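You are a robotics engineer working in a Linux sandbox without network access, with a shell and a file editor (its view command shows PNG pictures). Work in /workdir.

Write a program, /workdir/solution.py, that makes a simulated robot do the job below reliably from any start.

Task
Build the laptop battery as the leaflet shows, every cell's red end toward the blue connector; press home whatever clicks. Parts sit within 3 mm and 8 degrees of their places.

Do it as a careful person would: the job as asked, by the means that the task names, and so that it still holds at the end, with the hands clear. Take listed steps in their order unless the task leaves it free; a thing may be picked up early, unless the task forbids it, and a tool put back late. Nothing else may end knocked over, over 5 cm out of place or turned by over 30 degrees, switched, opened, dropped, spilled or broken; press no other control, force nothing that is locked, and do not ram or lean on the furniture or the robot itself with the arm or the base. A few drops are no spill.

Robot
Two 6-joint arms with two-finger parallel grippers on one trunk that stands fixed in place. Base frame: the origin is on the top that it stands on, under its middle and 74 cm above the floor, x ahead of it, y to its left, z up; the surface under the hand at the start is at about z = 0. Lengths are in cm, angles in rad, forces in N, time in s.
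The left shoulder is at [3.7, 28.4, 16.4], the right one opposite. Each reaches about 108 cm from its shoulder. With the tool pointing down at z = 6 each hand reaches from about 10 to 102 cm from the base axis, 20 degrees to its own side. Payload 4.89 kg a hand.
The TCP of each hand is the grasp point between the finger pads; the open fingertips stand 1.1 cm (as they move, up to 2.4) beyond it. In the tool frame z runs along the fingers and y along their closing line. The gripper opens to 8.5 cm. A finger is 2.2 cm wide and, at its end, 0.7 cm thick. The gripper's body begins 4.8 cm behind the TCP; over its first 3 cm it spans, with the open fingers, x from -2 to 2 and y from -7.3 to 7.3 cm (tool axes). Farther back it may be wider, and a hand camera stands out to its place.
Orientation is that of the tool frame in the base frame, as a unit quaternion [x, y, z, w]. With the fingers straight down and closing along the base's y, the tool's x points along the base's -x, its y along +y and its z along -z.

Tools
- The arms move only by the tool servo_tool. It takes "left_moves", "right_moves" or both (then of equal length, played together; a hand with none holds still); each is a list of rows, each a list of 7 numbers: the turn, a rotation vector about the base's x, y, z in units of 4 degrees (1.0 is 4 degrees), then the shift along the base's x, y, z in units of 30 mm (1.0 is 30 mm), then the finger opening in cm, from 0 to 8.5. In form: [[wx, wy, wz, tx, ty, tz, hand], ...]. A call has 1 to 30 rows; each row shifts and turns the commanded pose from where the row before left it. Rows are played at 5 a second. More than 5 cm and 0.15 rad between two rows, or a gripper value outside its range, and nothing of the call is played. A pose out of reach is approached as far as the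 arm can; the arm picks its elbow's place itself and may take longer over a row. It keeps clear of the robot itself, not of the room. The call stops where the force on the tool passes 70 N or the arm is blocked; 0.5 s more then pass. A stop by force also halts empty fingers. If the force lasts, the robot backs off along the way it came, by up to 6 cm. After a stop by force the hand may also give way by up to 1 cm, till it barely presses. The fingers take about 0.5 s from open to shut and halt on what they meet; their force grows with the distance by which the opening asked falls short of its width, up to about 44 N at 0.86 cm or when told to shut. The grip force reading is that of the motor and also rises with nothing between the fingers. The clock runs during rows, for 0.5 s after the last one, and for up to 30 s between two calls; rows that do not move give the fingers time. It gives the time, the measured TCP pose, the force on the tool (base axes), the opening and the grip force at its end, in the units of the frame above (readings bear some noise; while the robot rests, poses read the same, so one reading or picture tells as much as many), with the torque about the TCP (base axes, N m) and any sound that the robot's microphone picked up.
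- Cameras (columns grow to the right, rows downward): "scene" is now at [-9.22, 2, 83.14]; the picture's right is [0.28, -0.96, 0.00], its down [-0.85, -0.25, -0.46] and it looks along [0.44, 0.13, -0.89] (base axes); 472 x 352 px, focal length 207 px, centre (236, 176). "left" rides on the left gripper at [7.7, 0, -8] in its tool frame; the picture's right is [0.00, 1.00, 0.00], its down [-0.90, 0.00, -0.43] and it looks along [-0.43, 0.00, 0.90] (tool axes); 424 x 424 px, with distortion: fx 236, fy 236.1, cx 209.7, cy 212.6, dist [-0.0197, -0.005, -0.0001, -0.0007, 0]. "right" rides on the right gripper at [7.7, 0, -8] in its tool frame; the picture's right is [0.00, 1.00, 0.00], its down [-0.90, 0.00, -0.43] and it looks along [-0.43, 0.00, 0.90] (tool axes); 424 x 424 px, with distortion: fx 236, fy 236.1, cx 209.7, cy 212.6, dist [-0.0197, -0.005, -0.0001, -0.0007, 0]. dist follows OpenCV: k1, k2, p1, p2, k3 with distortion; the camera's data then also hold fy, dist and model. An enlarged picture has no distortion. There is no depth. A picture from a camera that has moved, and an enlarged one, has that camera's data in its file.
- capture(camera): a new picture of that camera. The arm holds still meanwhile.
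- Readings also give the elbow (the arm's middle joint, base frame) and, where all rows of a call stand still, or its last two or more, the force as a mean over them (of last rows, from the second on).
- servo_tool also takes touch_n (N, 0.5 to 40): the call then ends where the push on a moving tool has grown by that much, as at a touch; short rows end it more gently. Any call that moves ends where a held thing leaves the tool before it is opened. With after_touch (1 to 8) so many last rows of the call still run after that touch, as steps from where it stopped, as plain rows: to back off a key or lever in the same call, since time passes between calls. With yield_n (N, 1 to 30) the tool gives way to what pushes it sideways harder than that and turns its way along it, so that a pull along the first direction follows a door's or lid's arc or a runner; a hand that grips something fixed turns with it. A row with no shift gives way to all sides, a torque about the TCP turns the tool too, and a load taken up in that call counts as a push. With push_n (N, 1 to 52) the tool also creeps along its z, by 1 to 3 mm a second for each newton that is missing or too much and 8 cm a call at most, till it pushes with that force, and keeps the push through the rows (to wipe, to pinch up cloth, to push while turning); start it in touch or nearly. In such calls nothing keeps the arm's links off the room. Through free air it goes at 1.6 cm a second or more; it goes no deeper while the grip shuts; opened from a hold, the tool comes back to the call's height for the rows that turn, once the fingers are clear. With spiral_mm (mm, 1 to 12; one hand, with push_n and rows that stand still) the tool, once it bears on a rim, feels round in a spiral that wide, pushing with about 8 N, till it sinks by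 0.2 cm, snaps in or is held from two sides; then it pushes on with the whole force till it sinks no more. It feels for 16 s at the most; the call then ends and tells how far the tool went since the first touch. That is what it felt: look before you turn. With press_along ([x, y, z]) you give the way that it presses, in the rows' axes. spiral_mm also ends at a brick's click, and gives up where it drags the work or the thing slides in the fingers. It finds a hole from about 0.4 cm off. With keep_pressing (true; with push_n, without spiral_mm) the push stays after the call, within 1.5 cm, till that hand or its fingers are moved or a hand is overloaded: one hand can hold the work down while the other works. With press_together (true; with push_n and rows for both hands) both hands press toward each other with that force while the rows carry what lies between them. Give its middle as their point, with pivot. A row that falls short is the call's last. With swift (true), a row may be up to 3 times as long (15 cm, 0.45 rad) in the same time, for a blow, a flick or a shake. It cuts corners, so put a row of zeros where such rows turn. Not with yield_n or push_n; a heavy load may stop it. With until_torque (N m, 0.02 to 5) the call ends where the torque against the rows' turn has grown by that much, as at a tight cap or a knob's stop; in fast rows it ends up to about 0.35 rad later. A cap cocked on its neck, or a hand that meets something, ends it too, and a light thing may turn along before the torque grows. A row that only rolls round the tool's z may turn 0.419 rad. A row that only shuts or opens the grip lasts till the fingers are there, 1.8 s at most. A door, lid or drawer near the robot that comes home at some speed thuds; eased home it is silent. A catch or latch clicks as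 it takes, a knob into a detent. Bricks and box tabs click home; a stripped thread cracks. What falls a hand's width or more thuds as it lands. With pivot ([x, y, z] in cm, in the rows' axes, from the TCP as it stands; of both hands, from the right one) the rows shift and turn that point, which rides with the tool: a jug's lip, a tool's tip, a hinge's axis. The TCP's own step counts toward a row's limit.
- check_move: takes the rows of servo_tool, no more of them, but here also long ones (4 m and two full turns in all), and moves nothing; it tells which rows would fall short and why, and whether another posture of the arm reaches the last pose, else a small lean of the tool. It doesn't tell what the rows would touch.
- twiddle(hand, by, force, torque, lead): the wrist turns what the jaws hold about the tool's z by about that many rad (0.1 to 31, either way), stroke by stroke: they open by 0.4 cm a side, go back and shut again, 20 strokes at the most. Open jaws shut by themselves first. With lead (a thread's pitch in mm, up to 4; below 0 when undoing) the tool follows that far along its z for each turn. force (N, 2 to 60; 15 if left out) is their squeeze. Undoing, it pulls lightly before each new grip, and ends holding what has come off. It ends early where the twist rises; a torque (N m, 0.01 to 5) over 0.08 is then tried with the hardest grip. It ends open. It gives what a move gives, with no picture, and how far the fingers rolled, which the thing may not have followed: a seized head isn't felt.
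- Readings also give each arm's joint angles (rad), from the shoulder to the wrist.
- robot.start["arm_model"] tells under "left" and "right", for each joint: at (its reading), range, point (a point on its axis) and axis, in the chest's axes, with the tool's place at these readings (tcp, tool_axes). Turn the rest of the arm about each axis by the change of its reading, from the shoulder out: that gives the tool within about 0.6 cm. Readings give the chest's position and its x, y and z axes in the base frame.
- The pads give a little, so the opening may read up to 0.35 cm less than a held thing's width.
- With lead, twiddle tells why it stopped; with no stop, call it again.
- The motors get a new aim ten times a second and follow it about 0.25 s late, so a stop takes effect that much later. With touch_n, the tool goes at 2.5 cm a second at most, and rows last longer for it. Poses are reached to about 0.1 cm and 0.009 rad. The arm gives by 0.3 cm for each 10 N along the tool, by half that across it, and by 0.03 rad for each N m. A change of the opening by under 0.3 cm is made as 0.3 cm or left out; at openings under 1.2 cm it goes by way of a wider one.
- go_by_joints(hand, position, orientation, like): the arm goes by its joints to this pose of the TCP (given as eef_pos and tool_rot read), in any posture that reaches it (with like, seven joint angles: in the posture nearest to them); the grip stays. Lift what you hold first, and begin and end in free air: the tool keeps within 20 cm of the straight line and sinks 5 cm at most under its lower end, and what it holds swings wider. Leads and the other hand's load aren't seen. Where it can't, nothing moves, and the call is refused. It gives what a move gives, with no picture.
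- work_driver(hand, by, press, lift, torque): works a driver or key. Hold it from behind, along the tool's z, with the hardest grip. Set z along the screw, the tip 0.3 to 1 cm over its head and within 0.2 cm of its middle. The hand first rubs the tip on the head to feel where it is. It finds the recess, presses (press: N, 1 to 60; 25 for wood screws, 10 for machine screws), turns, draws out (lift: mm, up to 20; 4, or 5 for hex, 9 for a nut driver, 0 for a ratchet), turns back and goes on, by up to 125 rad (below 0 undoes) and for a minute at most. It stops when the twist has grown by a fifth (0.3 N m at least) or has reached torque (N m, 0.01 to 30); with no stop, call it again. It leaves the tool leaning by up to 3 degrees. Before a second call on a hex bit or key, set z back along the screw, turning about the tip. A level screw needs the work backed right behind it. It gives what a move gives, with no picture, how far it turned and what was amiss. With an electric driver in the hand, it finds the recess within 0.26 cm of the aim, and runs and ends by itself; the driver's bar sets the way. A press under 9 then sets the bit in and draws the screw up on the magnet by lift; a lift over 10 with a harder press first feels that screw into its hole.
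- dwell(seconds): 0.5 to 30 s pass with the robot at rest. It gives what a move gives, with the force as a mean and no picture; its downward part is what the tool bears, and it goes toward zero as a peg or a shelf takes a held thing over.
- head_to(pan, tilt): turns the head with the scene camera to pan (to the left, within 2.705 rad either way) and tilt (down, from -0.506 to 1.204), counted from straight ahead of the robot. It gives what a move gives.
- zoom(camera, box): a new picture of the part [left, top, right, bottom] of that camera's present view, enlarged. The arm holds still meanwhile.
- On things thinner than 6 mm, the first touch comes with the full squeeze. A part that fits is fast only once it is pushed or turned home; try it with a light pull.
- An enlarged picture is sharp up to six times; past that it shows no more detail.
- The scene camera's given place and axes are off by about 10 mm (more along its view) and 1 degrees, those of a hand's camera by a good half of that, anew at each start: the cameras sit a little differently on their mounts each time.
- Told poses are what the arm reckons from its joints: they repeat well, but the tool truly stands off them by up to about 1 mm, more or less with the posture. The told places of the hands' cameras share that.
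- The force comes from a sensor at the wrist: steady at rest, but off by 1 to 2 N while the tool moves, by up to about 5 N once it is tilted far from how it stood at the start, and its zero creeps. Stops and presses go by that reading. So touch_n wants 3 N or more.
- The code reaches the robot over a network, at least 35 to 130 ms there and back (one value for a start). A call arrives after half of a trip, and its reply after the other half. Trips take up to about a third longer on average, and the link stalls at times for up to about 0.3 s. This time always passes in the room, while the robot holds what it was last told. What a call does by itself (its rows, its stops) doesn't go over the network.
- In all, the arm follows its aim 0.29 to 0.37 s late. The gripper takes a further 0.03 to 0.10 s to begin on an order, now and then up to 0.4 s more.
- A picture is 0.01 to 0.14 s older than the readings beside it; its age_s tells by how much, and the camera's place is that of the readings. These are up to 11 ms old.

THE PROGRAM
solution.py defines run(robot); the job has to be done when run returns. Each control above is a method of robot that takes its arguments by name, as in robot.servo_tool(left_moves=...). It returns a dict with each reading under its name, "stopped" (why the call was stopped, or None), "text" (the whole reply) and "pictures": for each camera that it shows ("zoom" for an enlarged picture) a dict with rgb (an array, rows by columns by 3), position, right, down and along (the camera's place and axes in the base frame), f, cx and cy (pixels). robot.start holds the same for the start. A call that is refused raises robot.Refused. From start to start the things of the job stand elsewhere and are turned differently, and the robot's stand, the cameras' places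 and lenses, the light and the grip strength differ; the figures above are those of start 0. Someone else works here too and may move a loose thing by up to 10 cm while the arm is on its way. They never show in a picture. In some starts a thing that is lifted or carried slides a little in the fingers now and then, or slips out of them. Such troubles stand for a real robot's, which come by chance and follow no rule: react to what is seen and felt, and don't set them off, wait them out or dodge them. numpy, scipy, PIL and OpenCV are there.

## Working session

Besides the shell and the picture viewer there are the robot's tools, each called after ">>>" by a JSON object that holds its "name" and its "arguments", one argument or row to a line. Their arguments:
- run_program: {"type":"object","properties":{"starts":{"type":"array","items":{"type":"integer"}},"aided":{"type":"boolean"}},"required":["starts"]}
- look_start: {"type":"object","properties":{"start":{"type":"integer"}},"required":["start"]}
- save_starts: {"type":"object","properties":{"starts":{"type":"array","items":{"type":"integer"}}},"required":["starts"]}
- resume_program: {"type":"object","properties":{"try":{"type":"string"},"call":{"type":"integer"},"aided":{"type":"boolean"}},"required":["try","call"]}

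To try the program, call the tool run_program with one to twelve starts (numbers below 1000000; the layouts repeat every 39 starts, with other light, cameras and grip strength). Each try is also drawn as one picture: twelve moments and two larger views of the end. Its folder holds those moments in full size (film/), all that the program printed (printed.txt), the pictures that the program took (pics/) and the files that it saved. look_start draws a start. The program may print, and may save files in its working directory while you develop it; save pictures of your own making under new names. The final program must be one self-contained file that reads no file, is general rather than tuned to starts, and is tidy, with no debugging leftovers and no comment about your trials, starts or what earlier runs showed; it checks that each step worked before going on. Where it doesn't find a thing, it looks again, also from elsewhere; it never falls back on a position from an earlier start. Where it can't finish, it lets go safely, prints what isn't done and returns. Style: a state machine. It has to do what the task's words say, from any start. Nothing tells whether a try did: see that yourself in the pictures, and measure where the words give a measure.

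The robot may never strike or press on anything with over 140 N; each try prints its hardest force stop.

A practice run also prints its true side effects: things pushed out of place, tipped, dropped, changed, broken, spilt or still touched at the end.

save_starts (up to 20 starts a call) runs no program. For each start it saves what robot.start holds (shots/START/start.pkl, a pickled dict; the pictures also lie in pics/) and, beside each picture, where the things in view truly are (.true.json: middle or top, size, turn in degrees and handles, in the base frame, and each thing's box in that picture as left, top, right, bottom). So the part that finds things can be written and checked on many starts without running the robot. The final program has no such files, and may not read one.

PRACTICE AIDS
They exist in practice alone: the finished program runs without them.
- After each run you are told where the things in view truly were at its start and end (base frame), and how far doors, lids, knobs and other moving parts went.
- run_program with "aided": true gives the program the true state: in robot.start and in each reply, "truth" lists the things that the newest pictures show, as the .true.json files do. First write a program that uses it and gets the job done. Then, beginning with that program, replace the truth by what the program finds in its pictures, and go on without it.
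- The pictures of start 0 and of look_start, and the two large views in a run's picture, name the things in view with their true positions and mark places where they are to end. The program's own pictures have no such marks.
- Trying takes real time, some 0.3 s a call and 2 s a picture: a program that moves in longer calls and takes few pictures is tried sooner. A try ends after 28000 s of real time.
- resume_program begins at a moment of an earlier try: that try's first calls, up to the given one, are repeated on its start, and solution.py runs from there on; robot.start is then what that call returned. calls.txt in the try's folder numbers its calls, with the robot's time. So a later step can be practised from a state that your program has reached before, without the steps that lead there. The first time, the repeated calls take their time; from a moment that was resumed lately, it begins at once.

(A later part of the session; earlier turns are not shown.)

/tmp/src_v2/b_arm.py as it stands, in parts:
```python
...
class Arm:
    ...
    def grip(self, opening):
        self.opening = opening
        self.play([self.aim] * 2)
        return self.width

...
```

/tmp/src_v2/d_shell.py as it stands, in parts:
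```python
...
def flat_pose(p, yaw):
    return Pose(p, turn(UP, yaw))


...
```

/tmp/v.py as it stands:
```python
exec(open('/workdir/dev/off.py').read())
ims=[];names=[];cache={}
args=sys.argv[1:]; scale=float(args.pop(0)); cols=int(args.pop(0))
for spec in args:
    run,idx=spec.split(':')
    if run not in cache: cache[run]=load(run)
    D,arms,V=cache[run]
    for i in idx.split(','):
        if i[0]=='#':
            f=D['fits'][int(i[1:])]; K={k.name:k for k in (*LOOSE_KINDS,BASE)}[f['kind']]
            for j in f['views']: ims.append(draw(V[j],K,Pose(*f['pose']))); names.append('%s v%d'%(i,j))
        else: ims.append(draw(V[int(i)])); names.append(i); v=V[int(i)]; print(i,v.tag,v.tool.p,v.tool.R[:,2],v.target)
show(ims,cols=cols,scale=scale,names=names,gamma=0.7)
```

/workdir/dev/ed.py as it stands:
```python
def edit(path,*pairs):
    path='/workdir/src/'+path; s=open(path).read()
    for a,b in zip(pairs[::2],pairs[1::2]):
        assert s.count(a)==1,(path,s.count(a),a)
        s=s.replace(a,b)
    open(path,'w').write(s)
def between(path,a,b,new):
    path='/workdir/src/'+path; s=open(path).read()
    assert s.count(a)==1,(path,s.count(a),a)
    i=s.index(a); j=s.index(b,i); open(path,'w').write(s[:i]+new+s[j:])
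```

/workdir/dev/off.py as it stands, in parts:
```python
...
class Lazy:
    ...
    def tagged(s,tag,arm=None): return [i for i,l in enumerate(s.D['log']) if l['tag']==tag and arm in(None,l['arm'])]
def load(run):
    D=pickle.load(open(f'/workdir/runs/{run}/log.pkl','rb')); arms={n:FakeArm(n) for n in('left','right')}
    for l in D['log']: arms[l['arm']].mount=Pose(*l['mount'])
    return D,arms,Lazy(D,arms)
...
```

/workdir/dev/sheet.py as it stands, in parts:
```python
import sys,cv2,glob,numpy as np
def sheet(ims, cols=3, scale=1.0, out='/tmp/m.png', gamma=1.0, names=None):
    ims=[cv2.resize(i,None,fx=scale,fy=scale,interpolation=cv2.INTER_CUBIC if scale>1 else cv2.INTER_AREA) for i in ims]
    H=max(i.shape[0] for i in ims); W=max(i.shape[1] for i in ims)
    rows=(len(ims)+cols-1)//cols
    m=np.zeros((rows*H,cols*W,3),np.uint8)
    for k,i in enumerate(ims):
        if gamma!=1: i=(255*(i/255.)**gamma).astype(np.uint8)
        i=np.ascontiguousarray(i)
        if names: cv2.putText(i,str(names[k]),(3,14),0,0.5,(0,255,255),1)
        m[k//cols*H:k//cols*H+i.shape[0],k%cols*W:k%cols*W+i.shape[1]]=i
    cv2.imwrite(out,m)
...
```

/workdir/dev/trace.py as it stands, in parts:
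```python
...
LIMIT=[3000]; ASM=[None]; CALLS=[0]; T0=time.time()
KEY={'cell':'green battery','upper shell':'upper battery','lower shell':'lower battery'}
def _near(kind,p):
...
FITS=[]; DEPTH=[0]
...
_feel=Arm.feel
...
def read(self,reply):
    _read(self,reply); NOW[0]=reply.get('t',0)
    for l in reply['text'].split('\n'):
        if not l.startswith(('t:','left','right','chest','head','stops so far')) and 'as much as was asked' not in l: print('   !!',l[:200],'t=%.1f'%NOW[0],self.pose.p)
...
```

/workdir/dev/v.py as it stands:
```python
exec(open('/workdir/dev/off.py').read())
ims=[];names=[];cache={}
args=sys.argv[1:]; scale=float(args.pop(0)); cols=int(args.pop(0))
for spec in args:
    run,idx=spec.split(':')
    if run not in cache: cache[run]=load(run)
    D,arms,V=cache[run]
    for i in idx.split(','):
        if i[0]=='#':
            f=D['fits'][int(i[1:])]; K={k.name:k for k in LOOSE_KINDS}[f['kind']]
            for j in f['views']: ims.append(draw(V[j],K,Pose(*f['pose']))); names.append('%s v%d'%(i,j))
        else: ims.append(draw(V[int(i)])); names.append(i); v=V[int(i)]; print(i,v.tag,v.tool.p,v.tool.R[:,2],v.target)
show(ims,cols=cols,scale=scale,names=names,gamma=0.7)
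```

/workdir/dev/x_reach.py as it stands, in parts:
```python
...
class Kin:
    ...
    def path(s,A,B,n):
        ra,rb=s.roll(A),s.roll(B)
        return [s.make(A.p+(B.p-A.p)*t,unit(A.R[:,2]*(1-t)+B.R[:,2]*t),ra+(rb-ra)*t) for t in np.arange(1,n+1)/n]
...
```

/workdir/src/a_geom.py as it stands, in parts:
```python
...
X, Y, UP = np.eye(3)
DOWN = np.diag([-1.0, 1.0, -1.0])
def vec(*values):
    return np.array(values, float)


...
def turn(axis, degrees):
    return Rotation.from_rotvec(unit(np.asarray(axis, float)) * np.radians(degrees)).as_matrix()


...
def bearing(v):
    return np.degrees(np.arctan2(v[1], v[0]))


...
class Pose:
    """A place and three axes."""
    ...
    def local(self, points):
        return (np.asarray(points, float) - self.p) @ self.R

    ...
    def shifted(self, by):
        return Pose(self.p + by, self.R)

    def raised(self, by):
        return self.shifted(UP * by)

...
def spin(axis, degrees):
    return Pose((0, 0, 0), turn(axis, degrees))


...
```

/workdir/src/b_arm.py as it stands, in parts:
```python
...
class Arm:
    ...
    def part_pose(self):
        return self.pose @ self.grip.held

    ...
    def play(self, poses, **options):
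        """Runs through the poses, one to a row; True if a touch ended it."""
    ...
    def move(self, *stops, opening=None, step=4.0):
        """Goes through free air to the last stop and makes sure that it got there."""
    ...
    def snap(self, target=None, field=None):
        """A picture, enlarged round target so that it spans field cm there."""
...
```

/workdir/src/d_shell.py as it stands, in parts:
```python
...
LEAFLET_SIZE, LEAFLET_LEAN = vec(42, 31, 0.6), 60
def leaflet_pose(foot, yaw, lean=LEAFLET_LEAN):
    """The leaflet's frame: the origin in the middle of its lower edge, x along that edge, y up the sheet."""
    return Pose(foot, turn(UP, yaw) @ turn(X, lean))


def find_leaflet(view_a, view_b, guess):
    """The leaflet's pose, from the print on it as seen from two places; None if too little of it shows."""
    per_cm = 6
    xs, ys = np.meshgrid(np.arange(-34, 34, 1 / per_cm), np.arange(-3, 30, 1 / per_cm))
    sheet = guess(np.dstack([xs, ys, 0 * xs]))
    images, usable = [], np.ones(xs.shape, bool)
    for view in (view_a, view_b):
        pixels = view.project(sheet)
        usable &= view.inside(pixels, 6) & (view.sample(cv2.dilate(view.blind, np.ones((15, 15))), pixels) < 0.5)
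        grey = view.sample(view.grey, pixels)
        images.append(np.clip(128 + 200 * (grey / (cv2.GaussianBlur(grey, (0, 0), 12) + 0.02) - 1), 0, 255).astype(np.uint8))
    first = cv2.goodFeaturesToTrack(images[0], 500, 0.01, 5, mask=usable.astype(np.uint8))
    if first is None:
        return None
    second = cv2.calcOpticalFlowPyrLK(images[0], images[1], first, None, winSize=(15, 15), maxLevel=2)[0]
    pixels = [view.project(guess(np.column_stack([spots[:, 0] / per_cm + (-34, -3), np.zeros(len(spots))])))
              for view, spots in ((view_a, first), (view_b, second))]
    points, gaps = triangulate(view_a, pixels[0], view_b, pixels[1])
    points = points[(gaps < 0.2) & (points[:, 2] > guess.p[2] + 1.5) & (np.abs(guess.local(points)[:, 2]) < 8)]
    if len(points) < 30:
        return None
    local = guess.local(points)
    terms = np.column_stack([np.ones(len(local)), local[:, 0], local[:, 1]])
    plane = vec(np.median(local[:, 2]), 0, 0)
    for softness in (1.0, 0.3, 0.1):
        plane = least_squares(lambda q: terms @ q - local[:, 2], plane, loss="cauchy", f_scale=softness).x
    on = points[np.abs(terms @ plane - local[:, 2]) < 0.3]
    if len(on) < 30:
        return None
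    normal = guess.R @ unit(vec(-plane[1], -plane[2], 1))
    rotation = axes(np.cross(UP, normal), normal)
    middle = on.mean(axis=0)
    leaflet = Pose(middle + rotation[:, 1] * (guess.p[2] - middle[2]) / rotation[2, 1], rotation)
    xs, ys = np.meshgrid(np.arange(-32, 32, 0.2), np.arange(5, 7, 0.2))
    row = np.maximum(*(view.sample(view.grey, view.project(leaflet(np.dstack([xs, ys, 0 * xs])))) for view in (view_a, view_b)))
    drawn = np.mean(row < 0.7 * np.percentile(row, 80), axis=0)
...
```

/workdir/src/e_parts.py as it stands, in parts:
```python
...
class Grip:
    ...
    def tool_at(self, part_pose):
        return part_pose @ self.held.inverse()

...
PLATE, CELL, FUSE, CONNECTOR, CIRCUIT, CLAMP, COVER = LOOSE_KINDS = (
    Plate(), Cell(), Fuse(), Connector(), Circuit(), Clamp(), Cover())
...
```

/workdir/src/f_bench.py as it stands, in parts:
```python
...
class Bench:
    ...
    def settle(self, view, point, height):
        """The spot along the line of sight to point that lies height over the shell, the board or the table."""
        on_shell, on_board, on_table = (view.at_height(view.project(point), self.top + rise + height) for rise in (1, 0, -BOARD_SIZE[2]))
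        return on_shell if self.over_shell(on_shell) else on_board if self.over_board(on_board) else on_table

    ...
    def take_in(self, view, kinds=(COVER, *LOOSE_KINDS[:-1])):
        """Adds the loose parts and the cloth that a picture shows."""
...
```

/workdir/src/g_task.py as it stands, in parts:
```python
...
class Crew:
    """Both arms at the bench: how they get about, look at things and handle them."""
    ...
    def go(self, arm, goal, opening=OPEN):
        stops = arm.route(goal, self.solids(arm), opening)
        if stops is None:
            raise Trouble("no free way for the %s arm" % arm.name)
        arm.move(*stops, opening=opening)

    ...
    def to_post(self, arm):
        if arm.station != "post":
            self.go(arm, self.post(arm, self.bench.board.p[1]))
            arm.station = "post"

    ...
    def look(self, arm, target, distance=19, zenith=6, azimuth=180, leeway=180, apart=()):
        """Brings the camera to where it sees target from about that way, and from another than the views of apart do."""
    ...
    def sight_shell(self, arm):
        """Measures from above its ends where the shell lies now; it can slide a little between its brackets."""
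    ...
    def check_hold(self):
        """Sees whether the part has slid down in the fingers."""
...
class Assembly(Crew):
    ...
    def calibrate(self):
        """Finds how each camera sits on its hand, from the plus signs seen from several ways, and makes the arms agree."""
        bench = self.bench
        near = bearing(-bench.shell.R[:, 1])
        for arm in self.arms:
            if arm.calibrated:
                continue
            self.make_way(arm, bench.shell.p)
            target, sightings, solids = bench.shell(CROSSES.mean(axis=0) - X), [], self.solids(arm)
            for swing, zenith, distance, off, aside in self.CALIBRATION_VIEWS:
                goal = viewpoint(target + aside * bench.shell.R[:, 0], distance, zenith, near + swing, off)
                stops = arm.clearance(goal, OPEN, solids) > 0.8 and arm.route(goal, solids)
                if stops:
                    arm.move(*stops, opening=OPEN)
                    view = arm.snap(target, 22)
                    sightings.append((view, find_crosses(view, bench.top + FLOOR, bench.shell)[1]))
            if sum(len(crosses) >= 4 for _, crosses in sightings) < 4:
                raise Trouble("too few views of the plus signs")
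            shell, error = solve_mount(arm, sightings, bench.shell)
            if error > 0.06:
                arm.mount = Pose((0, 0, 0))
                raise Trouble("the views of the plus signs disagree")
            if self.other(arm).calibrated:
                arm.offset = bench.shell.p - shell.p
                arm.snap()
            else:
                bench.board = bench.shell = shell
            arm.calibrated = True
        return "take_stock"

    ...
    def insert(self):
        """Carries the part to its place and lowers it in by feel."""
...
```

```bash
cd /workdir; grep -H "^   leaflet.* 64 " runs/*/trace.txt | cut -c1-90; ls runs; cat > /tmp/l1.py <<'E'
exec(open('/workdir/dev/off.py').read())
import inspect
src=open('/workdir/src/d_shell.py').read()
src=src[src.index('def find_leaflet'):]
src=src.replace("    if len(points) < 30:","    print('pts',len(first),len(points),np.percentile(gaps,(10,50,90)),usable.mean()); IM.extend(images)\n    if len(points) < 30:").replace("    if len(on) < 30:","    print('on',len(on),plane)\n    if len(on) < 30:")
IM=[]
exec(src)
for run in sys.argv[1:]:
    D,arms,V=load(run)
    ix=V.tagged('take_stock')
    a,b=V[ix[0]],V[ix[2]]
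    sh=[t for t in a.truth if 'lower battery' in t['name']][0]
    board=flat_pose(np.array(sh['centre'])*(1,1,0)+(0,0,1.05),sh['yaw'])
    g=leaflet_pose(board((2,17,-1)),bearing(board.R[:,0]))
    r=find_leaflet(a,b,g); print(run,g.p,r and (r.p,bearing(r.R[:,0]),r.R[2,1]),[ (t['name'],t['centre']) for t in a.truth if 'leaf' in t['name']])
cv2.imwrite('/tmp/m.png',cv2.resize(np.vstack([np.hstack(IM[i:i+2])[::-1] for i in range(0,len(IM),2)]),None,None,1.5,1.5))
E
python3 /tmp/l1.py 027_start49 027_start54
```

```text
runs/024_start41/trace.txt:   leaflet [13.83  3.81  0.  ] 64 clutter [] offset [-0.08  0.0
runs/025_start44/trace.txt:   leaflet [50.24  8.4   0.  ] 64 clutter [array([ 36.09, -42.3
runs/027_start49/trace.txt:   leaflet [45.07  7.97  0.  ] 64 clutter [array([ 31.23, -42.2
002_start1
003_start0
004_start0
005_start0
006_start1
006_start2
006_start3
007_start0
008_start0
009_start0
010_start0
011_start0
012_start0
013_start0
014_start0
015_start0
016_start0
016_start12
016_start17
016_start4
017_start0
017_start12
017_start17
017_start4
018_start0
018_start12
018_start17
018_start5
019_start0
019_start12
019_start17
019_start5
020_start0
020_start5
021_start0
021_start12
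021_start17
021_start3
021_start7
021_start9
022_start9
023_start12
024_start3
024_start41
024_start43
024_start9
025_start41
025_start44
025_start47
025_start50
026_start0
027_start40
027_start45
027_start49
027_start52
027_start53
027_start54
027_start55
027_start57
027_start58
027_start80
027_start83
027_start89
pts 61 31 [0.01 0.07 3.81] 0.38955733808674986
on 28 [-0.7  -0.01  0.  ]
027_start49 [46.8   8.5   0.05] None []
pts 120 90 [0.   0.02 0.62] 0.41851109130520897
on 80 [0.45 0.   0.  ]
027_start54 [51.8  13.5   0.05] (array([51.29, 15.37,  0.05]), np.float64(-90.15449639215458), np.float64(0.866244874788957)) [('battery leaflet', [61.3, 15.5, 13.3])]
```

View /tmp/m.png

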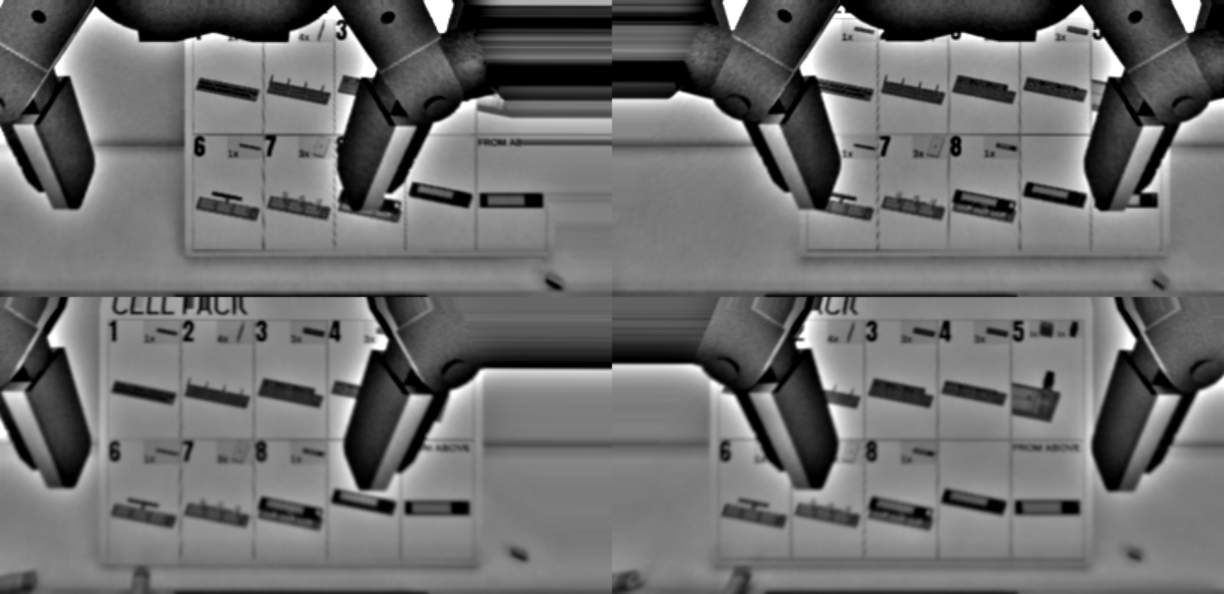

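```bash
cd /workdir; python3 - <<'E'
import sys; sys.path.insert(0,'dev')
from ed import *
edit('src/d_shell.py',"cv2.goodFeaturesToTrack(images[0], 500, 0.01, 5, mask","cv2.goodFeaturesToTrack(images[0], 500, 0.003, 3, mask")
E
cat dev/ed.py; python3 /tmp/l1.py $(ls runs | grep "^02[457]_") 2>&1 | grep -v "^pts" | paste - - | cut -c1-230
```

```text
def edit(path,*pairs):
    path='/workdir/src/'+path; s=open(path).read()
    for a,b in zip(pairs[::2],pairs[1::2]):
        assert s.count(a)==1,(path,s.count(a),a)
        s=s.replace(a,b)
    open(path,'w').write(s)
def between(path,a,b,new):
    path='/workdir/src/'+path; s=open(path).read()
    assert s.count(a)==1,(path,s.count(a),a)
    i=s.index(a); j=s.index(b,i); open(path,'w').write(s[:i]+new+s[j:])
on 93 [0.27 0.   0.  ]	024_start3 [51.8   8.5   0.05] (array([51.49,  6.71,  0.05]), np.float64(-90.12600832704982), np.float64(0.8671697595673536)) []
Traceback (most recent call last):	  File "/tmp/l1.py", line 12, in <module>
IndexError: list index out of range	Traceback (most recent call last):
  File "<stdin>", line 3, in <module>
  File "/workdir/dev/ed.py", line 2, in edit
    path='/workdir/src/'+path; s=open(path).read()
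                                 ~~~~^^^^^^
FileNotFoundError: [Errno 2] No such file or directory: '/workdir/src/src/d_shell.py'
```

```bash
cd /workdir; python3 - <<'E'
import sys; sys.path.insert(0,'dev')
from ed import *
edit('d_shell.py',"cv2.goodFeaturesToTrack(images[0], 500, 0.01, 5, mask","cv2.goodFeaturesToTrack(images[0], 500, 0.003, 3, mask")
E
python3 /tmp/l1.py $(ls runs | grep "^02[57]_") 2>&1 | grep -v "^pts" | paste - - | sed 's/np.float64//g' | cut -c1-200
```

```text
on 118 [-0.73 -0.03 -0.  ]	025_start41 [46.8   3.5   0.05] (array([47.69,  2.17,  0.05]), (-88.12430554941918), (0.8652442439159311)) [('battery leaflet', [57.6, 2.5, 13.3])]
on 68 [ 0.49  0.02 -0.  ]	025_start44 [51.8   8.5   0.05] (array([51.14,  3.41,  0.05]), (-91.1124599899053), (0.8649663267470922)) []
on 92 [-0.32 -0.02 -0.  ]	025_start47 [51.8   8.5   0.05] (array([52.18,  8.22,  0.05]), (-88.49942711270145), (0.8658982550887766)) []
on 89 [-0.44 -0.04  0.  ]	025_start50 [46.8   8.5   0.05] (array([47.5 ,  3.66,  0.05]), (-87.60735604360795), (0.8666033351174808)) []
on 85 [-0.07  0.02 -0.  ]	027_start40 [46.8   3.5   0.05] (array([46.77, -1.81,  0.05]), (-91.30302490741549), (0.8655203191578272)) []
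on 106 [ 0.45 -0.   -0.  ]	027_start45 [51.8   8.5   0.05] (array([51.27, 10.47,  0.05]), (-89.75052082906214), (0.8658207881951759)) []
on 60 [-0.69 -0.01  0.  ]	027_start49 [46.8   8.5   0.05] (array([47.66,  1.12,  0.05]), (-89.46411256357554), (0.8661266481938108)) []
on 111 [-0.55 -0.01 -0.  ]	027_start52 [46.8   8.5   0.05] (array([47.42,  8.65,  0.05]), (-89.05962092844487), (0.8653118220411742)) [('battery leaflet', [57.4, 8.7, 13.3])]
Traceback (most recent call last):	  File "/tmp/l1.py", line 12, in <module>
IndexError: list index out of range	
```

```bash
cd /workdir; cat build.sh dev/log.py dev/x_goon.py dev/x_drop.py dev/x_flat.py; grep -l checkpoint dev/*; grep -H -A12 "^\[insert\]" runs/02[4-7]*/trace.txt | grep -A6 "HOLD ion board" | grep -v "press\|heights\|feel (5\|check\|^--" | cut -c1-170; grep -H "FINAL.*protection" runs/02*/trace.txt
```

```text
#!/bin/bash
cd /workdir
if [ "$1" = final ]; then cat src/*.py > solution.py; else
( cat src/*.py dev/log.py dev/trace.py; for f in "$@"; do cat $f; done ) > solution.py; fi
python3 -c "import ast;ast.parse(open('/workdir/solution.py').read())" && python3 dev/lint.py | grep -v "^attrs not"


# ======== dev logging
import pickle, time
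np.set_printoptions(precision=2, suppress=True, linewidth=220)
LOG = []; TAG = ['']; TRUTH = [[]]; NOW = [0]
_snap = Arm.snap
def snap(self, target=None, field=None):
    robot = self.robot; orig = robot.zoom; got = {}
    class P:
        def __getattr__(s, k): return getattr(robot, k)
        def zoom(s, **kw): got['r'] = orig(**kw); return got['r']
    self.robot = P()
    try: v = _snap(self, target, field)
    finally: self.robot = robot
    r = got['r']; TRUTH[0] = r.get('truth', []); pic = dict(r['pictures']['zoom'])
    v.index = len(LOG)
    LOG.append(dict(tag=TAG[0], arm=self.name, pic=pic, tool=(self.pose.p, self.pose.R), width=self.width, truth=TRUTH[0], target=target, bias=self.bias, offset=self.offset,
                    mount=(self.mount.p, self.mount.R), white=self.white))
    return v
Arm.snap = snap
def save(**kw): pickle.dump(dict(log=LOG, **kw), open('log.pkl', 'wb'))
# dev: skip a place that cannot be filled and go on
def after(asm,name,r):
    if r=='leave' and name in('choose','search') and asm.place is not None:
        print('SKIPPED',asm.place); asm.place.filled=True; asm.place.seat=asm.place.seat.raised(-30)
        asm.bench.parts=[p for p in asm.bench.parts if p.kind is not asm.place.kind or p.failures<2]
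        return 'choose'
    return r
Assembly.TRIES=10
# dev: let parts fall on the way to their places
RNG=np.random.default_rng(START+SEED if 'SEED' in globals() else START); DROPPED=set(); PROB={'contact plate':0.4,'cell':0.3,'thermal fuse':0.7,'connector':0.7,'protection board':0.7,'cell clamp':0.5,'upper shell':0.7}
_move=Arm.move
def dmove(self,*stops,opening=None,step=4.0):
    asm=ASM[0]
    if TAG[0]=='insert' and self.grip and step==2.5 and id(asm.place) not in DROPPED:
        DROPPED.add(id(asm.place))
        if RNG.random()<PROB[self.grip.kind.name]:
            poses=self.trail(self.aim,list(stops),step=step)
            back=int(RNG.choice([0,0,1,2,3,4]))
            n=max(1,len(poses)-back)
            if n>1: self.play(poses[:n-1])
            self.opening=min(8.5,self.grip.width+0.9)
            try: self.play([poses[n-1]]*3)
            except Trouble: pass
            print('DROP %s back %d at'%(self.grip.kind.name,back),asm.bench.shell.local(self.part_pose.p))
            raise Trouble('the part slipped out of the fingers')
    return _move(self,*stops,opening=opening,step=step)
Arm.move=dmove
LIMIT[0]=3600
# dev: let slabs fall flat, and turn one clamp over
RNG=np.random.default_rng(START+1000); DROPPED=set(); PROB={'contact plate':0.5,'protection board':1.0}
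if START<78: PROB={}
_move=Arm.move
def dmove(self,*stops,opening=None,step=4.0):
    asm=ASM[0]
    if TAG[0]=='insert' and self.grip and step==2.5 and id(asm.place) not in DROPPED:
        DROPPED.add(id(asm.place)); kind=self.grip.kind
        if RNG.random()<PROB.get(kind.name,0):
            poses=self.trail(self.aim,list(stops),step=step)
            ok=[i for i,p in enumerate(poses) if not asm.bench.over_shell(p.p,1.5)] or [0]
            n=int(RNG.choice(ok)); self.play(poses[:n+1])
            pp=self.aim@self.grip.held; long=pp.R[:,int(np.argmax(kind.size))]
            goal=self.aim.turned(turn(UP,RNG.uniform(-30,30))@turn(long,RNG.choice([-1,1])*22),pp.p).raised(0.7)
            self.play(self.sweep(self.aim,goal)+[goal])
            self.opening=min(8.5,self.grip.width+1.5)
            try: self.play([goal]*3)
            except Trouble: pass
            print('DROP %s at'%kind.name,asm.bench.shell.local(self.part_pose.p))
            raise Trouble('the part slipped out of the fingers')
    return _move(self,*stops,opening=opening,step=step)
Arm.move=dmove
ONCE=[1]*(START<78)
def checkpoint(asm):
    nxt=next((p for p in asm.bench.places if not p.filled),None)
    clamps=[p for p in asm.bench.parts if p.kind is CLAMP]
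    if nxt and nxt.kind is CLAMP and clamps and not ONCE:
        ONCE.append(1); min(clamps,key=lambda p:p.pose.cm_from(asm.bench.shell)).inverted=True; print('FORCE INVERT')
LIMIT[0]=4200
dev/trace.py
dev/x_flat.py
runs/024_start3/trace.txt-   HOLD ion board truth-expected (tool axes) [0.04 0.11 0.07] tilt 0; taken [0.   0.03 0.  ]
runs/024_start3/trace.txt-   feel (4,) touch left [-0.07  0.04  0.56] F [0.3 0.1 1.1] w 0.31  in shell [-0.04 -0.08  0.76]
runs/024_start3/trace.txt-   feel (4,) touch left [ 0.04 -0.02  0.58] F [-0.6 -0.3  1.4] w 0.31  in shell [ 0.02 -0.07  0.78]
runs/024_start3/trace.txt-   feel (4,) touch left [0.04 0.02 0.63] F [-0.8 -0.2  0.9] w 0.31  in shell [-0.02  0.16  0.83]
runs/024_start3/trace.txt-   feel (4,) touch left [-0.04  0.02  0.57] F [-0.2 -0.5  1.4] w 0.31  in shell [-0.05 -0.04  0.77]
runs/024_start3/trace.txt-   feel (4,) free left [ 0.02  0.02 -0.1 ] F [ 0.6 -0.4  0.9] w 0.31  in shell [0.01 0.01 0.1 ]
runs/024_start43/trace.txt-   HOLD ion board truth-expected (tool axes) [-0.03 -0.02 -0.04] tilt 179; taken [-0.05 -0.02 -0.03]
runs/024_start43/trace.txt-   feel (4,) touch left [0.02 0.01 0.34] F [ 0.9  0.3 -0.1] w 0.33  in shell [0.01 0.02 0.64]
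runs/024_start9/trace.txt-   HOLD ion board truth-expected (tool axes) [0.03 0.01 0.02] tilt 3; taken [ 0.   -0.04  0.01]
runs/024_start9/trace.txt-   feel (4,) free left [ 0.06 -0.   -0.06] F [ 0.   0.5 -0.2] w 0.32  in shell [0.01 0.07 0.14]
runs/025_start44/trace.txt-   HOLD ion board truth-expected (tool axes) [ 0.07 -0.02 -0.12] tilt 0; taken [ 0.02 -0.01  0.  ]
runs/025_start44/trace.txt-   feel (4,) touch left [-0.04  0.03  0.38] F [-1.6 -1.8  0.2] w 0.32  in shell [-0.02 -0.04  0.63]
runs/025_start47/trace.txt-   HOLD ion board truth-expected (tool axes) [-0.04 -0.03  0.08] tilt 0; taken [ 0.    0.02 -0.02]
runs/025_start47/trace.txt-   feel (4,) free left [ 0.03 -0.01  0.02] F [ 0.8 -0.2  0.1] w 0.32  in shell [-0.    0.02  0.37]
runs/025_start50/trace.txt-   HOLD ion board truth-expected (tool axes) [0.16 0.01 0.09] tilt 0; taken [-0.01  0.03 -0.  ]
runs/025_start50/trace.txt-   feel (4,) free left [-0.    0.01 -0.06] F [-0.3  0.3 -0.5] w 0.31  in shell [-0.01  0.01  0.24]
runs/027_start40/trace.txt-   HOLD ion board truth-expected (tool axes) [ 0.03 -0.03  0.08] tilt 1; taken [-0.02 -0.01  0.  ]
runs/027_start40/trace.txt-   feel (4,) touch left [0.  0.  0.5] F [0.  0.5 1.2] w 0.33  in shell [-0.01  0.    0.7 ]
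runs/027_start45/trace.txt-   HOLD ion board truth-expected (tool axes) [ 0.05  0.1  -0.04] tilt 4; taken [ 0.02  0.04 -0.03]
runs/027_start45/trace.txt-   feel (4,) touch left [-0.01  0.04  0.46] F [-0.1 -0.6  1. ] w 0.37  in shell [-0.04 -0.    0.71]
runs/027_start45/trace.txt-   feel (4,) touch left [0.04 0.03 0.55] F [0.  0.1 1.5] w 0.37  in shell [-0.02 -0.07  0.8 ]
runs/027_start45/trace.txt-   feel (4,) touch left [0.02 0.03 0.35] F [ 0.3 -0.8  0.9] w 0.37  in shell [-0.03  0.13  0.6 ]
runs/027_start49/trace.txt-   HOLD ion board truth-expected (tool axes) [-0.02 -0.06  0.01] tilt 2; taken [-0.03  0.01 -0.01]
runs/027_start49/trace.txt-   feel (4,) touch left [-0.01  0.02  0.26] F [-1.3 -0.5  0.5] w 0.33  in shell [-0.04  0.01  0.  ]
runs/027_start52/trace.txt-   HOLD ion board truth-expected (tool axes) [0.02 0.07 0.04] tilt 1; taken [ 0.   -0.01  0.01]
runs/027_start52/trace.txt-   feel (4,) free left [0.03 0.07 0.02] F [ 0.4 -0.9 -0.2] w 0.33  in shell [-0.06  0.04  0.27]
runs/027_start53/trace.txt-   HOLD ion board truth-expected (tool axes) [0.13 0.02 0.  ] tilt 4; taken [ 0.01 -0.01 -0.02]
runs/027_start53/trace.txt-   feel (4,) touch left [0.02 0.05 0.31] F [ 0.1 -0.2  0. ] w 0.32  in shell [-0.06  0.03  0.05]
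runs/027_start54/trace.txt-   HOLD ion board truth-expected (tool axes) [-0.05  0.05 -0.07] tilt 4; taken [ 0.01  0.03 -0.06]
runs/027_start54/trace.txt-   feel (4,) touch left [0.05 0.05 0.96] F [ 0.7 -0.2  1.3] w 0.36  in shell [-0.03  0.06  0.7 ]
runs/027_start54/trace.txt-   feel (4,) touch left [ 0.06 -0.    0.96] F [ 0.7 -0.4  1.3] w 0.32  in shell [ 0.   -0.06  0.7 ]
runs/027_start54/trace.txt-   feel (4,) touch left [-0.   -0.02  0.24] F [0.6 0.  0.6] w 0.32  in shell [ 0.02  0.11 -0.02]
runs/027_start55/trace.txt-   HOLD ion board truth-expected (tool axes) [-0.08 -0.04 -0.  ] tilt 0; taken [-0.01  0.   -0.  ]
runs/027_start55/trace.txt-   feel (4,) free left [ 0.06  0.05 -0.01] F [ 0.  -0.6  0.7] w 0.32  in shell [-0.06  0.06  0.19]
runs/027_start57/trace.txt-   HOLD ion board truth-expected (tool axes) [0.09 0.02 0.  ] tilt 2; taken [ 0.    0.03 -0.  ]
runs/027_start57/trace.txt-   feel (4,) free left [ 0.01  0.02 -0.07] F [-0.4 -0.5  0.2] w 0.32  in shell [-0.03  0.01  0.23]
runs/027_start58/trace.txt-   HOLD ion board truth-expected (tool axes) [ 0.05 -0.    0.04] tilt 1; taken [0.01 0.02 0.43]
runs/027_start58/trace.txt-   feel (4,) touch left [0.   0.04 0.29] F [ 0.  -0.6 -0.1] w 0.32  in shell [-0.05 -0.    0.03]
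runs/027_start80/trace.txt-   HOLD ion board truth-expected (tool axes) [-0.09 -0.05  0.04] tilt 1; taken [ 0.01 -0.03 -0.03]
runs/027_start80/trace.txt-   feel (4,) touch left [0.03 0.02 0.36] F [ 0.8 -1.4  0.5] w 0.31  in shell [-0.02  0.03  0.66]
runs/027_start83/trace.txt-   HOLD ion board truth-expected (tool axes) [-0.07 -0.06  0.11] tilt 180; taken [-0.03  0.01  0.02]
runs/027_start83/trace.txt-   feel (4,) touch left [-0.01  0.01  0.45] F [-0.3 -0.3  0.6] w 0.31  in shell [-0.01 -0.01  0.7 ]
runs/027_start83/trace.txt-   feel (4,) touch left [0.01 0.01 0.46] F [ 0.  -0.7  0.8] w 0.31  in shell [-0.01 -0.08  0.71]
runs/027_start83/trace.txt-   feel (4,) touch left [-0.02 -0.04  0.54] F [-0.4 -0.6  0.7] w 0.31  in shell [0.04 0.08 0.79]
runs/027_start83/trace.txt-   feel (4,) touch left [-0.04 -0.01  0.46] F [-0.5 -0.7  0.9] w 0.31  in shell [-0.02 -0.04  0.71]
runs/027_start83/trace.txt-   feel (4,) free left [-0.01  0.05 -0.02] F [-0.4 -0.4  0.5] w 0.31  in shell [-0.02 -0.01  0.23]
runs/021_start0/trace.txt:   FINAL 12 protection board [-0.01  0.09  0.05] 0.0 0
runs/021_start12/trace.txt:   FINAL 12 protection board [-0.01  0.1   0.05] 0.0 0
runs/021_start17/trace.txt:   FINAL 12 protection board [-0.01 -0.    0.05] 0.0 0
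runs/021_start7/trace.txt:   FINAL 12 protection board [-0.01  0.09  0.05] 0.0 0
runs/024_start3/trace.txt:   FINAL 12 protection board [-0.01 -0.    0.05] 0.0 0
runs/024_start43/trace.txt:   FINAL 12 protection board [-0.01 -0.    0.05] 0.0 180
runs/024_start9/trace.txt:   FINAL 12 protection board [-0.01  0.09 -0.05] 0.0 0
runs/025_start44/trace.txt:   FINAL 12 protection board [ 0.08  0.09 -0.05] 0.0 0
runs/025_start47/trace.txt:   FINAL 12 protection board [-0.01  0.09  0.05] 0.0 0
runs/025_start50/trace.txt:   FINAL 12 protection board [-0.01 -0.    0.05] 0.0 0
runs/027_start40/trace.txt:   FINAL 12 protection board [-0.01  0.89 -0.35] 0.0 138
runs/027_start45/trace.txt:   FINAL 12 protection board [-0.01  0.09  0.05] 0.0 0
runs/027_start49/trace.txt:   FINAL 12 protection board [-0.01 -0.    0.05] 0.0 0
runs/027_start52/trace.txt:   FINAL 12 protection board [-0.01 -0.    0.05] 0.0 0
runs/027_start54/trace.txt:   FINAL 12 protection board [-0.01  0.19  0.05] 0.0 9
runs/027_start55/trace.txt:   FINAL 12 protection board [-0.01  0.09  0.05] 0.0 0
runs/027_start57/trace.txt:   FINAL 12 protection board [-0.11  0.19  0.05] 0.0 10
runs/027_start58/trace.txt:   FINAL 12 protection board [-0.01 -0.    0.05] 0.0 0
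runs/027_start80/trace.txt:   FINAL 12 protection board [0.08 0.09 0.05] 0.0 0
runs/027_start83/trace.txt:   FINAL 12 protection board [ 0.08 -0.    0.05] 0.0 180
```

```bash
cd /workdir; python3 - <<'E'
import sys; sys.path.insert(0,'dev')
from ed import *
between('g_task.py',"        views = []\n        for u in (-8, 7):","        self.to_post(arm)\n        for arm, u in product",
'''        for height, stations in ((27, (-8, 7)), (32, (0, 14)), (32, (-14, 0))):
            views = []
            for u in stations:
                self.go(arm, Pose(bench.board((u, 1, height)), turn(UP, bearing(bench.board.R[:, 1])) @ turn(Y, -8) @ DOWN))
                views.append(arm.snap())
                bench.take_in(arm.snap(bench.board((23, -3, 1)), 19))
            leaflet = find_leaflet(*views, leaflet_pose(bench.board((2, 17, -1)), bearing(bench.board.R[:, 0])))
            if leaflet is not None:
                bench.leaflet, bench.leaflet_width = leaflet, LEAFLET_SIZE[0] + 1
                break
''')
E
cat > dev/x_pcb.py <<'E'
# dev: look at the channel and map its entry
ONCE=[]
def checkpoint(asm):
    if ONCE: return
    ONCE.append(1); b=asm.bench; arm=asm.right
    b.places=[p for p in b.places if p.kind is CIRCUIT]; b.places[0].upright=[]
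    asm.sight_shell(arm); TAG[0]='channel'
    for u in (-6.9,-0.9,5.1):
        for zen,az in ((2,180),(40,180),(45,90 if u>0 else 270)):
            t=b.shell((u,2.3,0.6))
            if asm.look(arm,t,15,zen,az,0 if zen>5 else 30):
                v=arm.snap(t,2.6); print('   CH',u,zen,az,v.index)
    FITS.append(dict(state='shellpose',kind='s',pose=(b.shell.p,b.shell.R),views=[]))
def feel_in(self,seat):
    arm,bench,kind=self.arm,self.bench,self.place.kind
    def gap_at(along,across,around=0):
        goal=arm.grip.tool_at(seat.shifted(bench.shell.R@vec(along,across,0))@spin(UP,around))
        over=goal.raised(1.15)
        arm.move(arm.aim.raised(np.clip(over.p[2]-arm.aim.p[2],0,1.5)),over,step=0.7); arm.settle()
        if _feel(arm,goal.raised(0.25),4): arm.play([arm.aim.raised(0.03)])
        print('   MAP',along,across,around,(bench.shell@self.place.seat).local(arm.part_pose.p),'F',arm.force,'w',arm.width)
    for ac in np.arange(-0.2,0.36,0.05): gap_at(0,ac)
    self.check_hold()
    for al in (-0.4,-0.3,-0.2,-0.1,0.1,0.2,0.3,0.4): gap_at(al,0.07)
    self.check_hold()
    arm.move(arm.aim.raised(3))
    raise KeyboardInterrupt
Crew.feel_in=feel_in
E
./build.sh dev/x_pcb.py
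```

```text
unused globals []
attrs never used []
lines 2347 longest 145
```

>>> {"name": "run_program", "arguments": {
  "starts": [49,40],
  "aided": true
}}

```text
start 49: the program ran to its end; ended at 240 s after 210 calls; force stops 0; side effects: pack guard is still touched; picture: runs/028_start49/film.png
truly, at the start (base frame, cm): green battery cell middle [27.6, 47.6, 0.9], turned -163.0 degrees; green battery cell middle [22.8, 28.7, 1.9], turned 90.0 degrees; green battery cell middle [42.6, 42.6, 1.9], turned -122.0 degrees; green battery cell middle [28.2, 28.7, 1.9], turned -90.0 degrees; green battery cell middle [19.0, 35.9, 1.9], turned -99.0 degrees; green battery cell middle [37.1, 28.3, 1.9], turned 57.0 degrees; protection board middle [21.8, 10.5, 2.0], turned -90.0 degrees; cell clamp middle [31.5, -7.5, 2.0], turned -82.0 degrees; cell clamp middle [31.5, -12.7, 2.0], turned -100.0 degrees; cell clamp middle [31.5, -17.9, 2.0], turned -86.0 degrees; connector block middle [36.0, -8.3, 1.6], turned 85.0 degrees; thermal fuse middle [45.3, -17.5, 0.4], turned -139.0 degrees; upper battery shell middle [39.5, 10.5, 1.8], turned -90.0 degrees; battery leaflet middle [57.7, 1.2, 13.3], turned -90.0 degrees; lower battery shell middle [29.8, 10.5, 2.2], turned -90.0 degrees; grey job board middle [30.3, 10.5, 1.0], turned -90.0 degrees
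truly, at the end (base frame, cm): green battery cell middle [27.6, 47.6, 0.9], turned -163.0 degrees; green battery cell middle [22.8, 28.7, 1.9], turned 90.0 degrees; green battery cell middle [42.6, 42.6, 1.9], turned -122.0 degrees; green battery cell middle [28.2, 28.7, 1.9], turned -90.0 degrees; green battery cell middle [19.0, 35.9, 1.9], turned -99.0 degrees; green battery cell middle [37.1, 28.3, 1.9], turned 57.0 degrees; protection board middle [32.2, 10.9, 6.0], turned -90.0 degrees; cell clamp middle [31.5, -7.5, 2.0], turned -82.0 degrees; cell clamp middle [31.5, -12.7, 2.0], turned -100.0 degrees; cell clamp middle [31.5, -17.9, 2.0], turned -86.0 degrees; connector block middle [36.0, -8.3, 1.6], turned 76.0 degrees; upper battery shell middle [39.5, 10.5, 1.8], turned -90.0 degrees; lower battery shell middle [29.8, 10.4, 2.2], turned -90.0 degrees; grey job board middle [30.3, 10.5, 1.0], turned -90.0 degrees; battery leaflet middle [57.7, 1.2, 13.3], turned -90.0 degrees
real 331 s | 1 seen, off: ['0:board[0.3 0.1 0.8] y0 t0'] | 7 notes:   File "solution.py", line 2473, in g |   File "solution.py", line 2221, in insert |   File "solution.py", line 2542, in feel_in | KeyboardInterrupt

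start 40: the program ran to its end; ended at 228 s after 206 calls; force stops 0; side effects: pack guard is still touched; picture: runs/028_start40/film.png
truly, at the start (base frame, cm): green battery cell middle [17.5, 32.4, 1.9], turned -153.0 degrees; green battery cell middle [21.5, 22.8, 1.9], turned 30.0 degrees; green battery cell middle [29.0, 38.3, 1.9], turned -173.0 degrees; green battery cell middle [28.2, 23.7, 1.9], turned -90.0 degrees; green battery cell middle [38.2, 31.1, 1.9], turned 115.0 degrees; green battery cell middle [33.6, 23.7, 1.9], turned -90.0 degrees; protection board middle [21.8, 5.5, 2.0], turned -90.0 degrees; cell clamp middle [31.5, -12.5, 2.0], turned -82.0 degrees; cell clamp middle [31.5, -17.7, 2.0], turned -100.0 degrees; cell clamp middle [31.5, -22.9, 2.0], turned -86.0 degrees; connector block middle [41.1, -14.4, 1.6], turned 118.0 degrees; thermal fuse middle [40.3, -25.5, 1.4], turned -69.0 degrees; upper battery shell middle [39.5, 5.5, 1.8], turned -90.0 degrees; battery leaflet middle [56.8, -2.1, 13.3], turned -91.0 degrees; lower battery shell middle [29.8, 5.5, 2.2], turned -90.0 degrees; grey job board middle [30.3, 5.5, 1.0], turned -90.0 degrees
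truly, at the end (base frame, cm): green battery cell middle [17.5, 32.4, 1.9], turned -153.0 degrees; green battery cell middle [21.5, 22.8, 1.9], turned 30.0 degrees; green battery cell middle [29.0, 38.3, 1.9], turned -173.0 degrees; green battery cell middle [28.2, 23.7, 1.9], turned -90.0 degrees; green battery cell middle [38.2, 31.1, 1.9], turned 115.0 degrees; green battery cell middle [33.6, 23.7, 1.9], turned -90.0 degrees; protection board middle [32.1, 6.0, 6.0], turned -90.0 degrees; cell clamp middle [31.5, -12.5, 2.0], turned -82.0 degrees; cell clamp middle [31.5, -17.7, 2.0], turned -100.0 degrees; cell clamp middle [31.5, -22.9, 2.0], turned -86.0 degrees; connector block middle [41.1, -14.4, 1.6], turned 112.0 degrees; upper battery shell middle [39.2, 11.6, 1.8], turned -90.0 degrees; lower battery shell middle [29.8, 5.4, 2.2], turned -90.0 degrees; grey job board middle [30.3, 5.5, 1.0], turned -90.0 degrees; battery leaflet middle [56.8, -2.1, 13.3], turned -91.0 degrees
real 322 s | 1 seen, off: ['0:board[0.3 0.1 0.8] y0 t0'] | 7 notes:   File "solution.py", line 2473, in g |   File "solution.py", line 2221, in insert |   File "solution.py", line 2542, in feel_in | KeyboardInterrupt
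```

```bash
cd /workdir; for s in 49 40; do grep "MAP\|CH \|HOLD\|recognise\|shell v" runs/028_start$s/trace.txt | cut -c1-160; done; python3 dev/v.py 1.15 3 028_start49:$(grep "CH " runs/028_start49/trace.txt | awk '{print $NF}' | paste -sd,) >/dev/null
```

```text
   shell v26 [29.78 10.49  1.1 ] y-90.01 d[-0.   -0.01] [29.8, 10.5, 2.2]
   CH -6.9 2 180 28
   CH -6.9 40 180 29
   CH -6.9 45 270 30
   CH -0.9 2 180 31
   CH -0.9 40 180 32
   CH -0.9 45 270 33
   CH 5.1 2 180 34
   CH 5.1 40 180 35
   CH 5.1 45 90 36
   recognise ion board v[37, 38] #23 sup 0.74 [21.8  10.47  2.05] y90.2 t0.0 R2[ 0. -0.  1.] T[21.8, 10.5, 2.0] y-90 t0
   HOLD ion board truth-expected (tool axes) [0.   0.   0.12] tilt 1; taken [ 0.   -0.03  0.01]
   MAP 0 -0.2 0 [-0.02 -0.18  0.79] F [0.  0.  0.3] w 0.33
   MAP 0 -0.15000000000000002 0 [ 0.03 -0.14  0.69] F [ 0.  -0.2  0.5] w 0.33
   MAP 0 -0.10000000000000003 0 [ 0.07 -0.09  0.71] F [ 0.6 -0.6  0.8] w 0.33
   MAP 0 -0.050000000000000044 0 [0.   0.02 0.25] F [-0.2  0.   0.1] w 0.33
   MAP 0 -5.551115123125783e-17 0 [-0.01  0.01  0.26] F [-0.3  0.1  0.5] w 0.33
   MAP 0 0.04999999999999993 0 [-0.08 -0.02  0.31] F [ 0.   0.4 -0.1] w 0.33
   MAP 0 0.09999999999999992 0 [-0.03  0.01  0.31] F [-0.3  0.  -0.2] w 0.33
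   MAP 0 0.1499999999999999 0 [0.04 0.1  0.38] F [-0.1  0.6 -0.2] w 0.33
   MAP 0 0.1999999999999999 0 [0.01 0.14 0.35] F [-0.1  0.2 -0.2] w 0.33
   MAP 0 0.2499999999999999 0 [-0.01  0.19  0.38] F [-0.6  0.1 -0.2] w 0.33
   MAP 0 0.2999999999999999 0 [-0.04  0.23  0.46] F [-1.2  0.7 -0.1] w 0.33
   MAP 0 0.3499999999999998 0 [0.02 0.27 0.29] F [-3.4  0.6  0.6] w 0.33
   HOLD ion board truth-expected (tool axes) [-0.04  0.06  0.05] tilt 1; taken [0.   0.05 0.01]
   MAP -0.4 0.07 0 [-0.55  0.05  0.66] F [-0.6  0.8 -0.8] w 0.33
   MAP -0.3 0.07 0 [-0.33  0.11  0.72] F [-0.4  0.6  1.4] w 0.33
   MAP -0.2 0.07 0 [-0.1   0.08  0.23] F [-0.2  0.2 -0.3] w 0.33
   MAP -0.1 0.07 0 [-0.11  0.09  0.28] F [-0.6  0.3 -1. ] w 0.33
   MAP 0.1 0.07 0 [0.14 0.09 0.23] F [-0.5  0.9 -0.8] w 0.33
   MAP 0.2 0.07 0 [0.16 0.08 0.47] F [-0.3  0.6 -0.9] w 0.33
   MAP 0.3 0.07 0 [0.2  0.05 0.59] F [-0.6  0.6 -0.7] w 0.33
   MAP 0.4 0.07 0 [0.42 0.12 0.76] F [-0.4  0.4 -0.1] w 0.33
   HOLD ion board truth-expected (tool axes) [-0.04  0.01  0.01] tilt 0; taken [-0.   -0.    0.02]
   shell v26 [29.69  5.55  1.09] y-90.04 d[ 0.02 -0.01] [29.8, 5.5, 2.2]
   CH -6.9 2 180 28
   CH -6.9 40 180 29
   CH -6.9 45 270 30
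   CH -0.9 2 180 31
   CH -0.9 40 180 32
   CH -0.9 45 270 33
   CH 5.1 2 180 34
   CH 5.1 40 180 35
   CH 5.1 45 90 36
   recognise ion board v[37, 38] #24 sup 0.76 [21.72  5.55  2.02] y90.2 t0.0 R2[ 0. -0.  1.] T[21.8, 5.5, 2.0] y-90 t0
   HOLD ion board truth-expected (tool axes) [ 0.06 -0.14  0.06] tilt 0; taken [ 0.02 -0.04  0.03]
   MAP 0 -0.2 0 [ 0.   -0.2   0.76] F [-0.2 -0.1  1.4] w 0.33
   MAP 0 -0.15000000000000002 0 [-0.02 -0.05  0.7 ] F [-0.1  0.2  0.7] w 0.33
   MAP 0 -0.10000000000000003 0 [-0.04 -0.1   0.69] F [ 0.4 -0.1  0.8] w 0.33
   MAP 0 -0.050000000000000044 0 [-0.03 -0.1   0.7 ] F [-0.1  0.3  1.2] w 0.33
   MAP 0 -5.551115123125783e-17 0 [-0.01  0.02  0.29] F [0.3 0.6 0.5] w 0.33
   MAP 0 0.04999999999999993 0 [-0.05  0.04  0.3 ] F [0.3 0.5 0.2] w 0.33
   MAP 0 0.09999999999999992 0 [-0.07  0.13  0.27] F [-0.6  0.3  0.5] w 0.33
   MAP 0 0.1499999999999999 0 [-0.03  0.18  0.33] F [0.  0.6 0.3] w 0.33
   MAP 0 0.1999999999999999 0 [-0.01  0.26  0.32] F [-0.2  0.6  0.4] w 0.33
   MAP 0 0.2499999999999999 0 [-0.01  0.24  0.35] F [ 0.2  0.3 -0.2] w 0.33
   MAP 0 0.2999999999999999 0 [-0.02  0.28  0.36] F [-0.1  0.2  0.3] w 0.33
   MAP 0 0.3499999999999998 0 [-0.02  0.27  0.39] F [-2.2  0.1  0.7] w 0.33
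   HOLD ion board truth-expected (tool axes) [ 0.06 -0.04  0.02] tilt 1; taken [ 0.01 -0.   -0.04]
   MAP -0.4 0.07 0 [-0.37  0.08  0.71] F [-0.5  0.3  0.4] w 0.33
   MAP -0.3 0.07 0 [-0.32  0.1   0.75] F [0.1 0.6 0.9] w 0.33
   MAP -0.2 0.07 0 [-0.18  0.11  0.61] F [-0.1  0.2  0.4] w 0.33
   MAP -0.1 0.07 0 [-0.11  0.08  0.54] F [-0.3  0.2  0.5] w 0.33
   MAP 0.1 0.07 0 [0.06 0.06 0.61] F [ 0.   0.4 -0.3] w 0.33
   MAP 0.2 0.07 0 [0.15 0.07 0.38] F [-0.7  1.1  0.6] w 0.33
   MAP 0.3 0.07 0 [0.22 0.1  0.61] F [0.  0.5 0.8] w 0.33
   MAP 0.4 0.07 0 [0.42 0.13 0.77] F [-0.1  0.8  1. ] w 0.33
   HOLD ion board truth-expected (tool axes) [ 0.02 -0.08  0.01] tilt 0; taken [-0.01 -0.    0.01]
```

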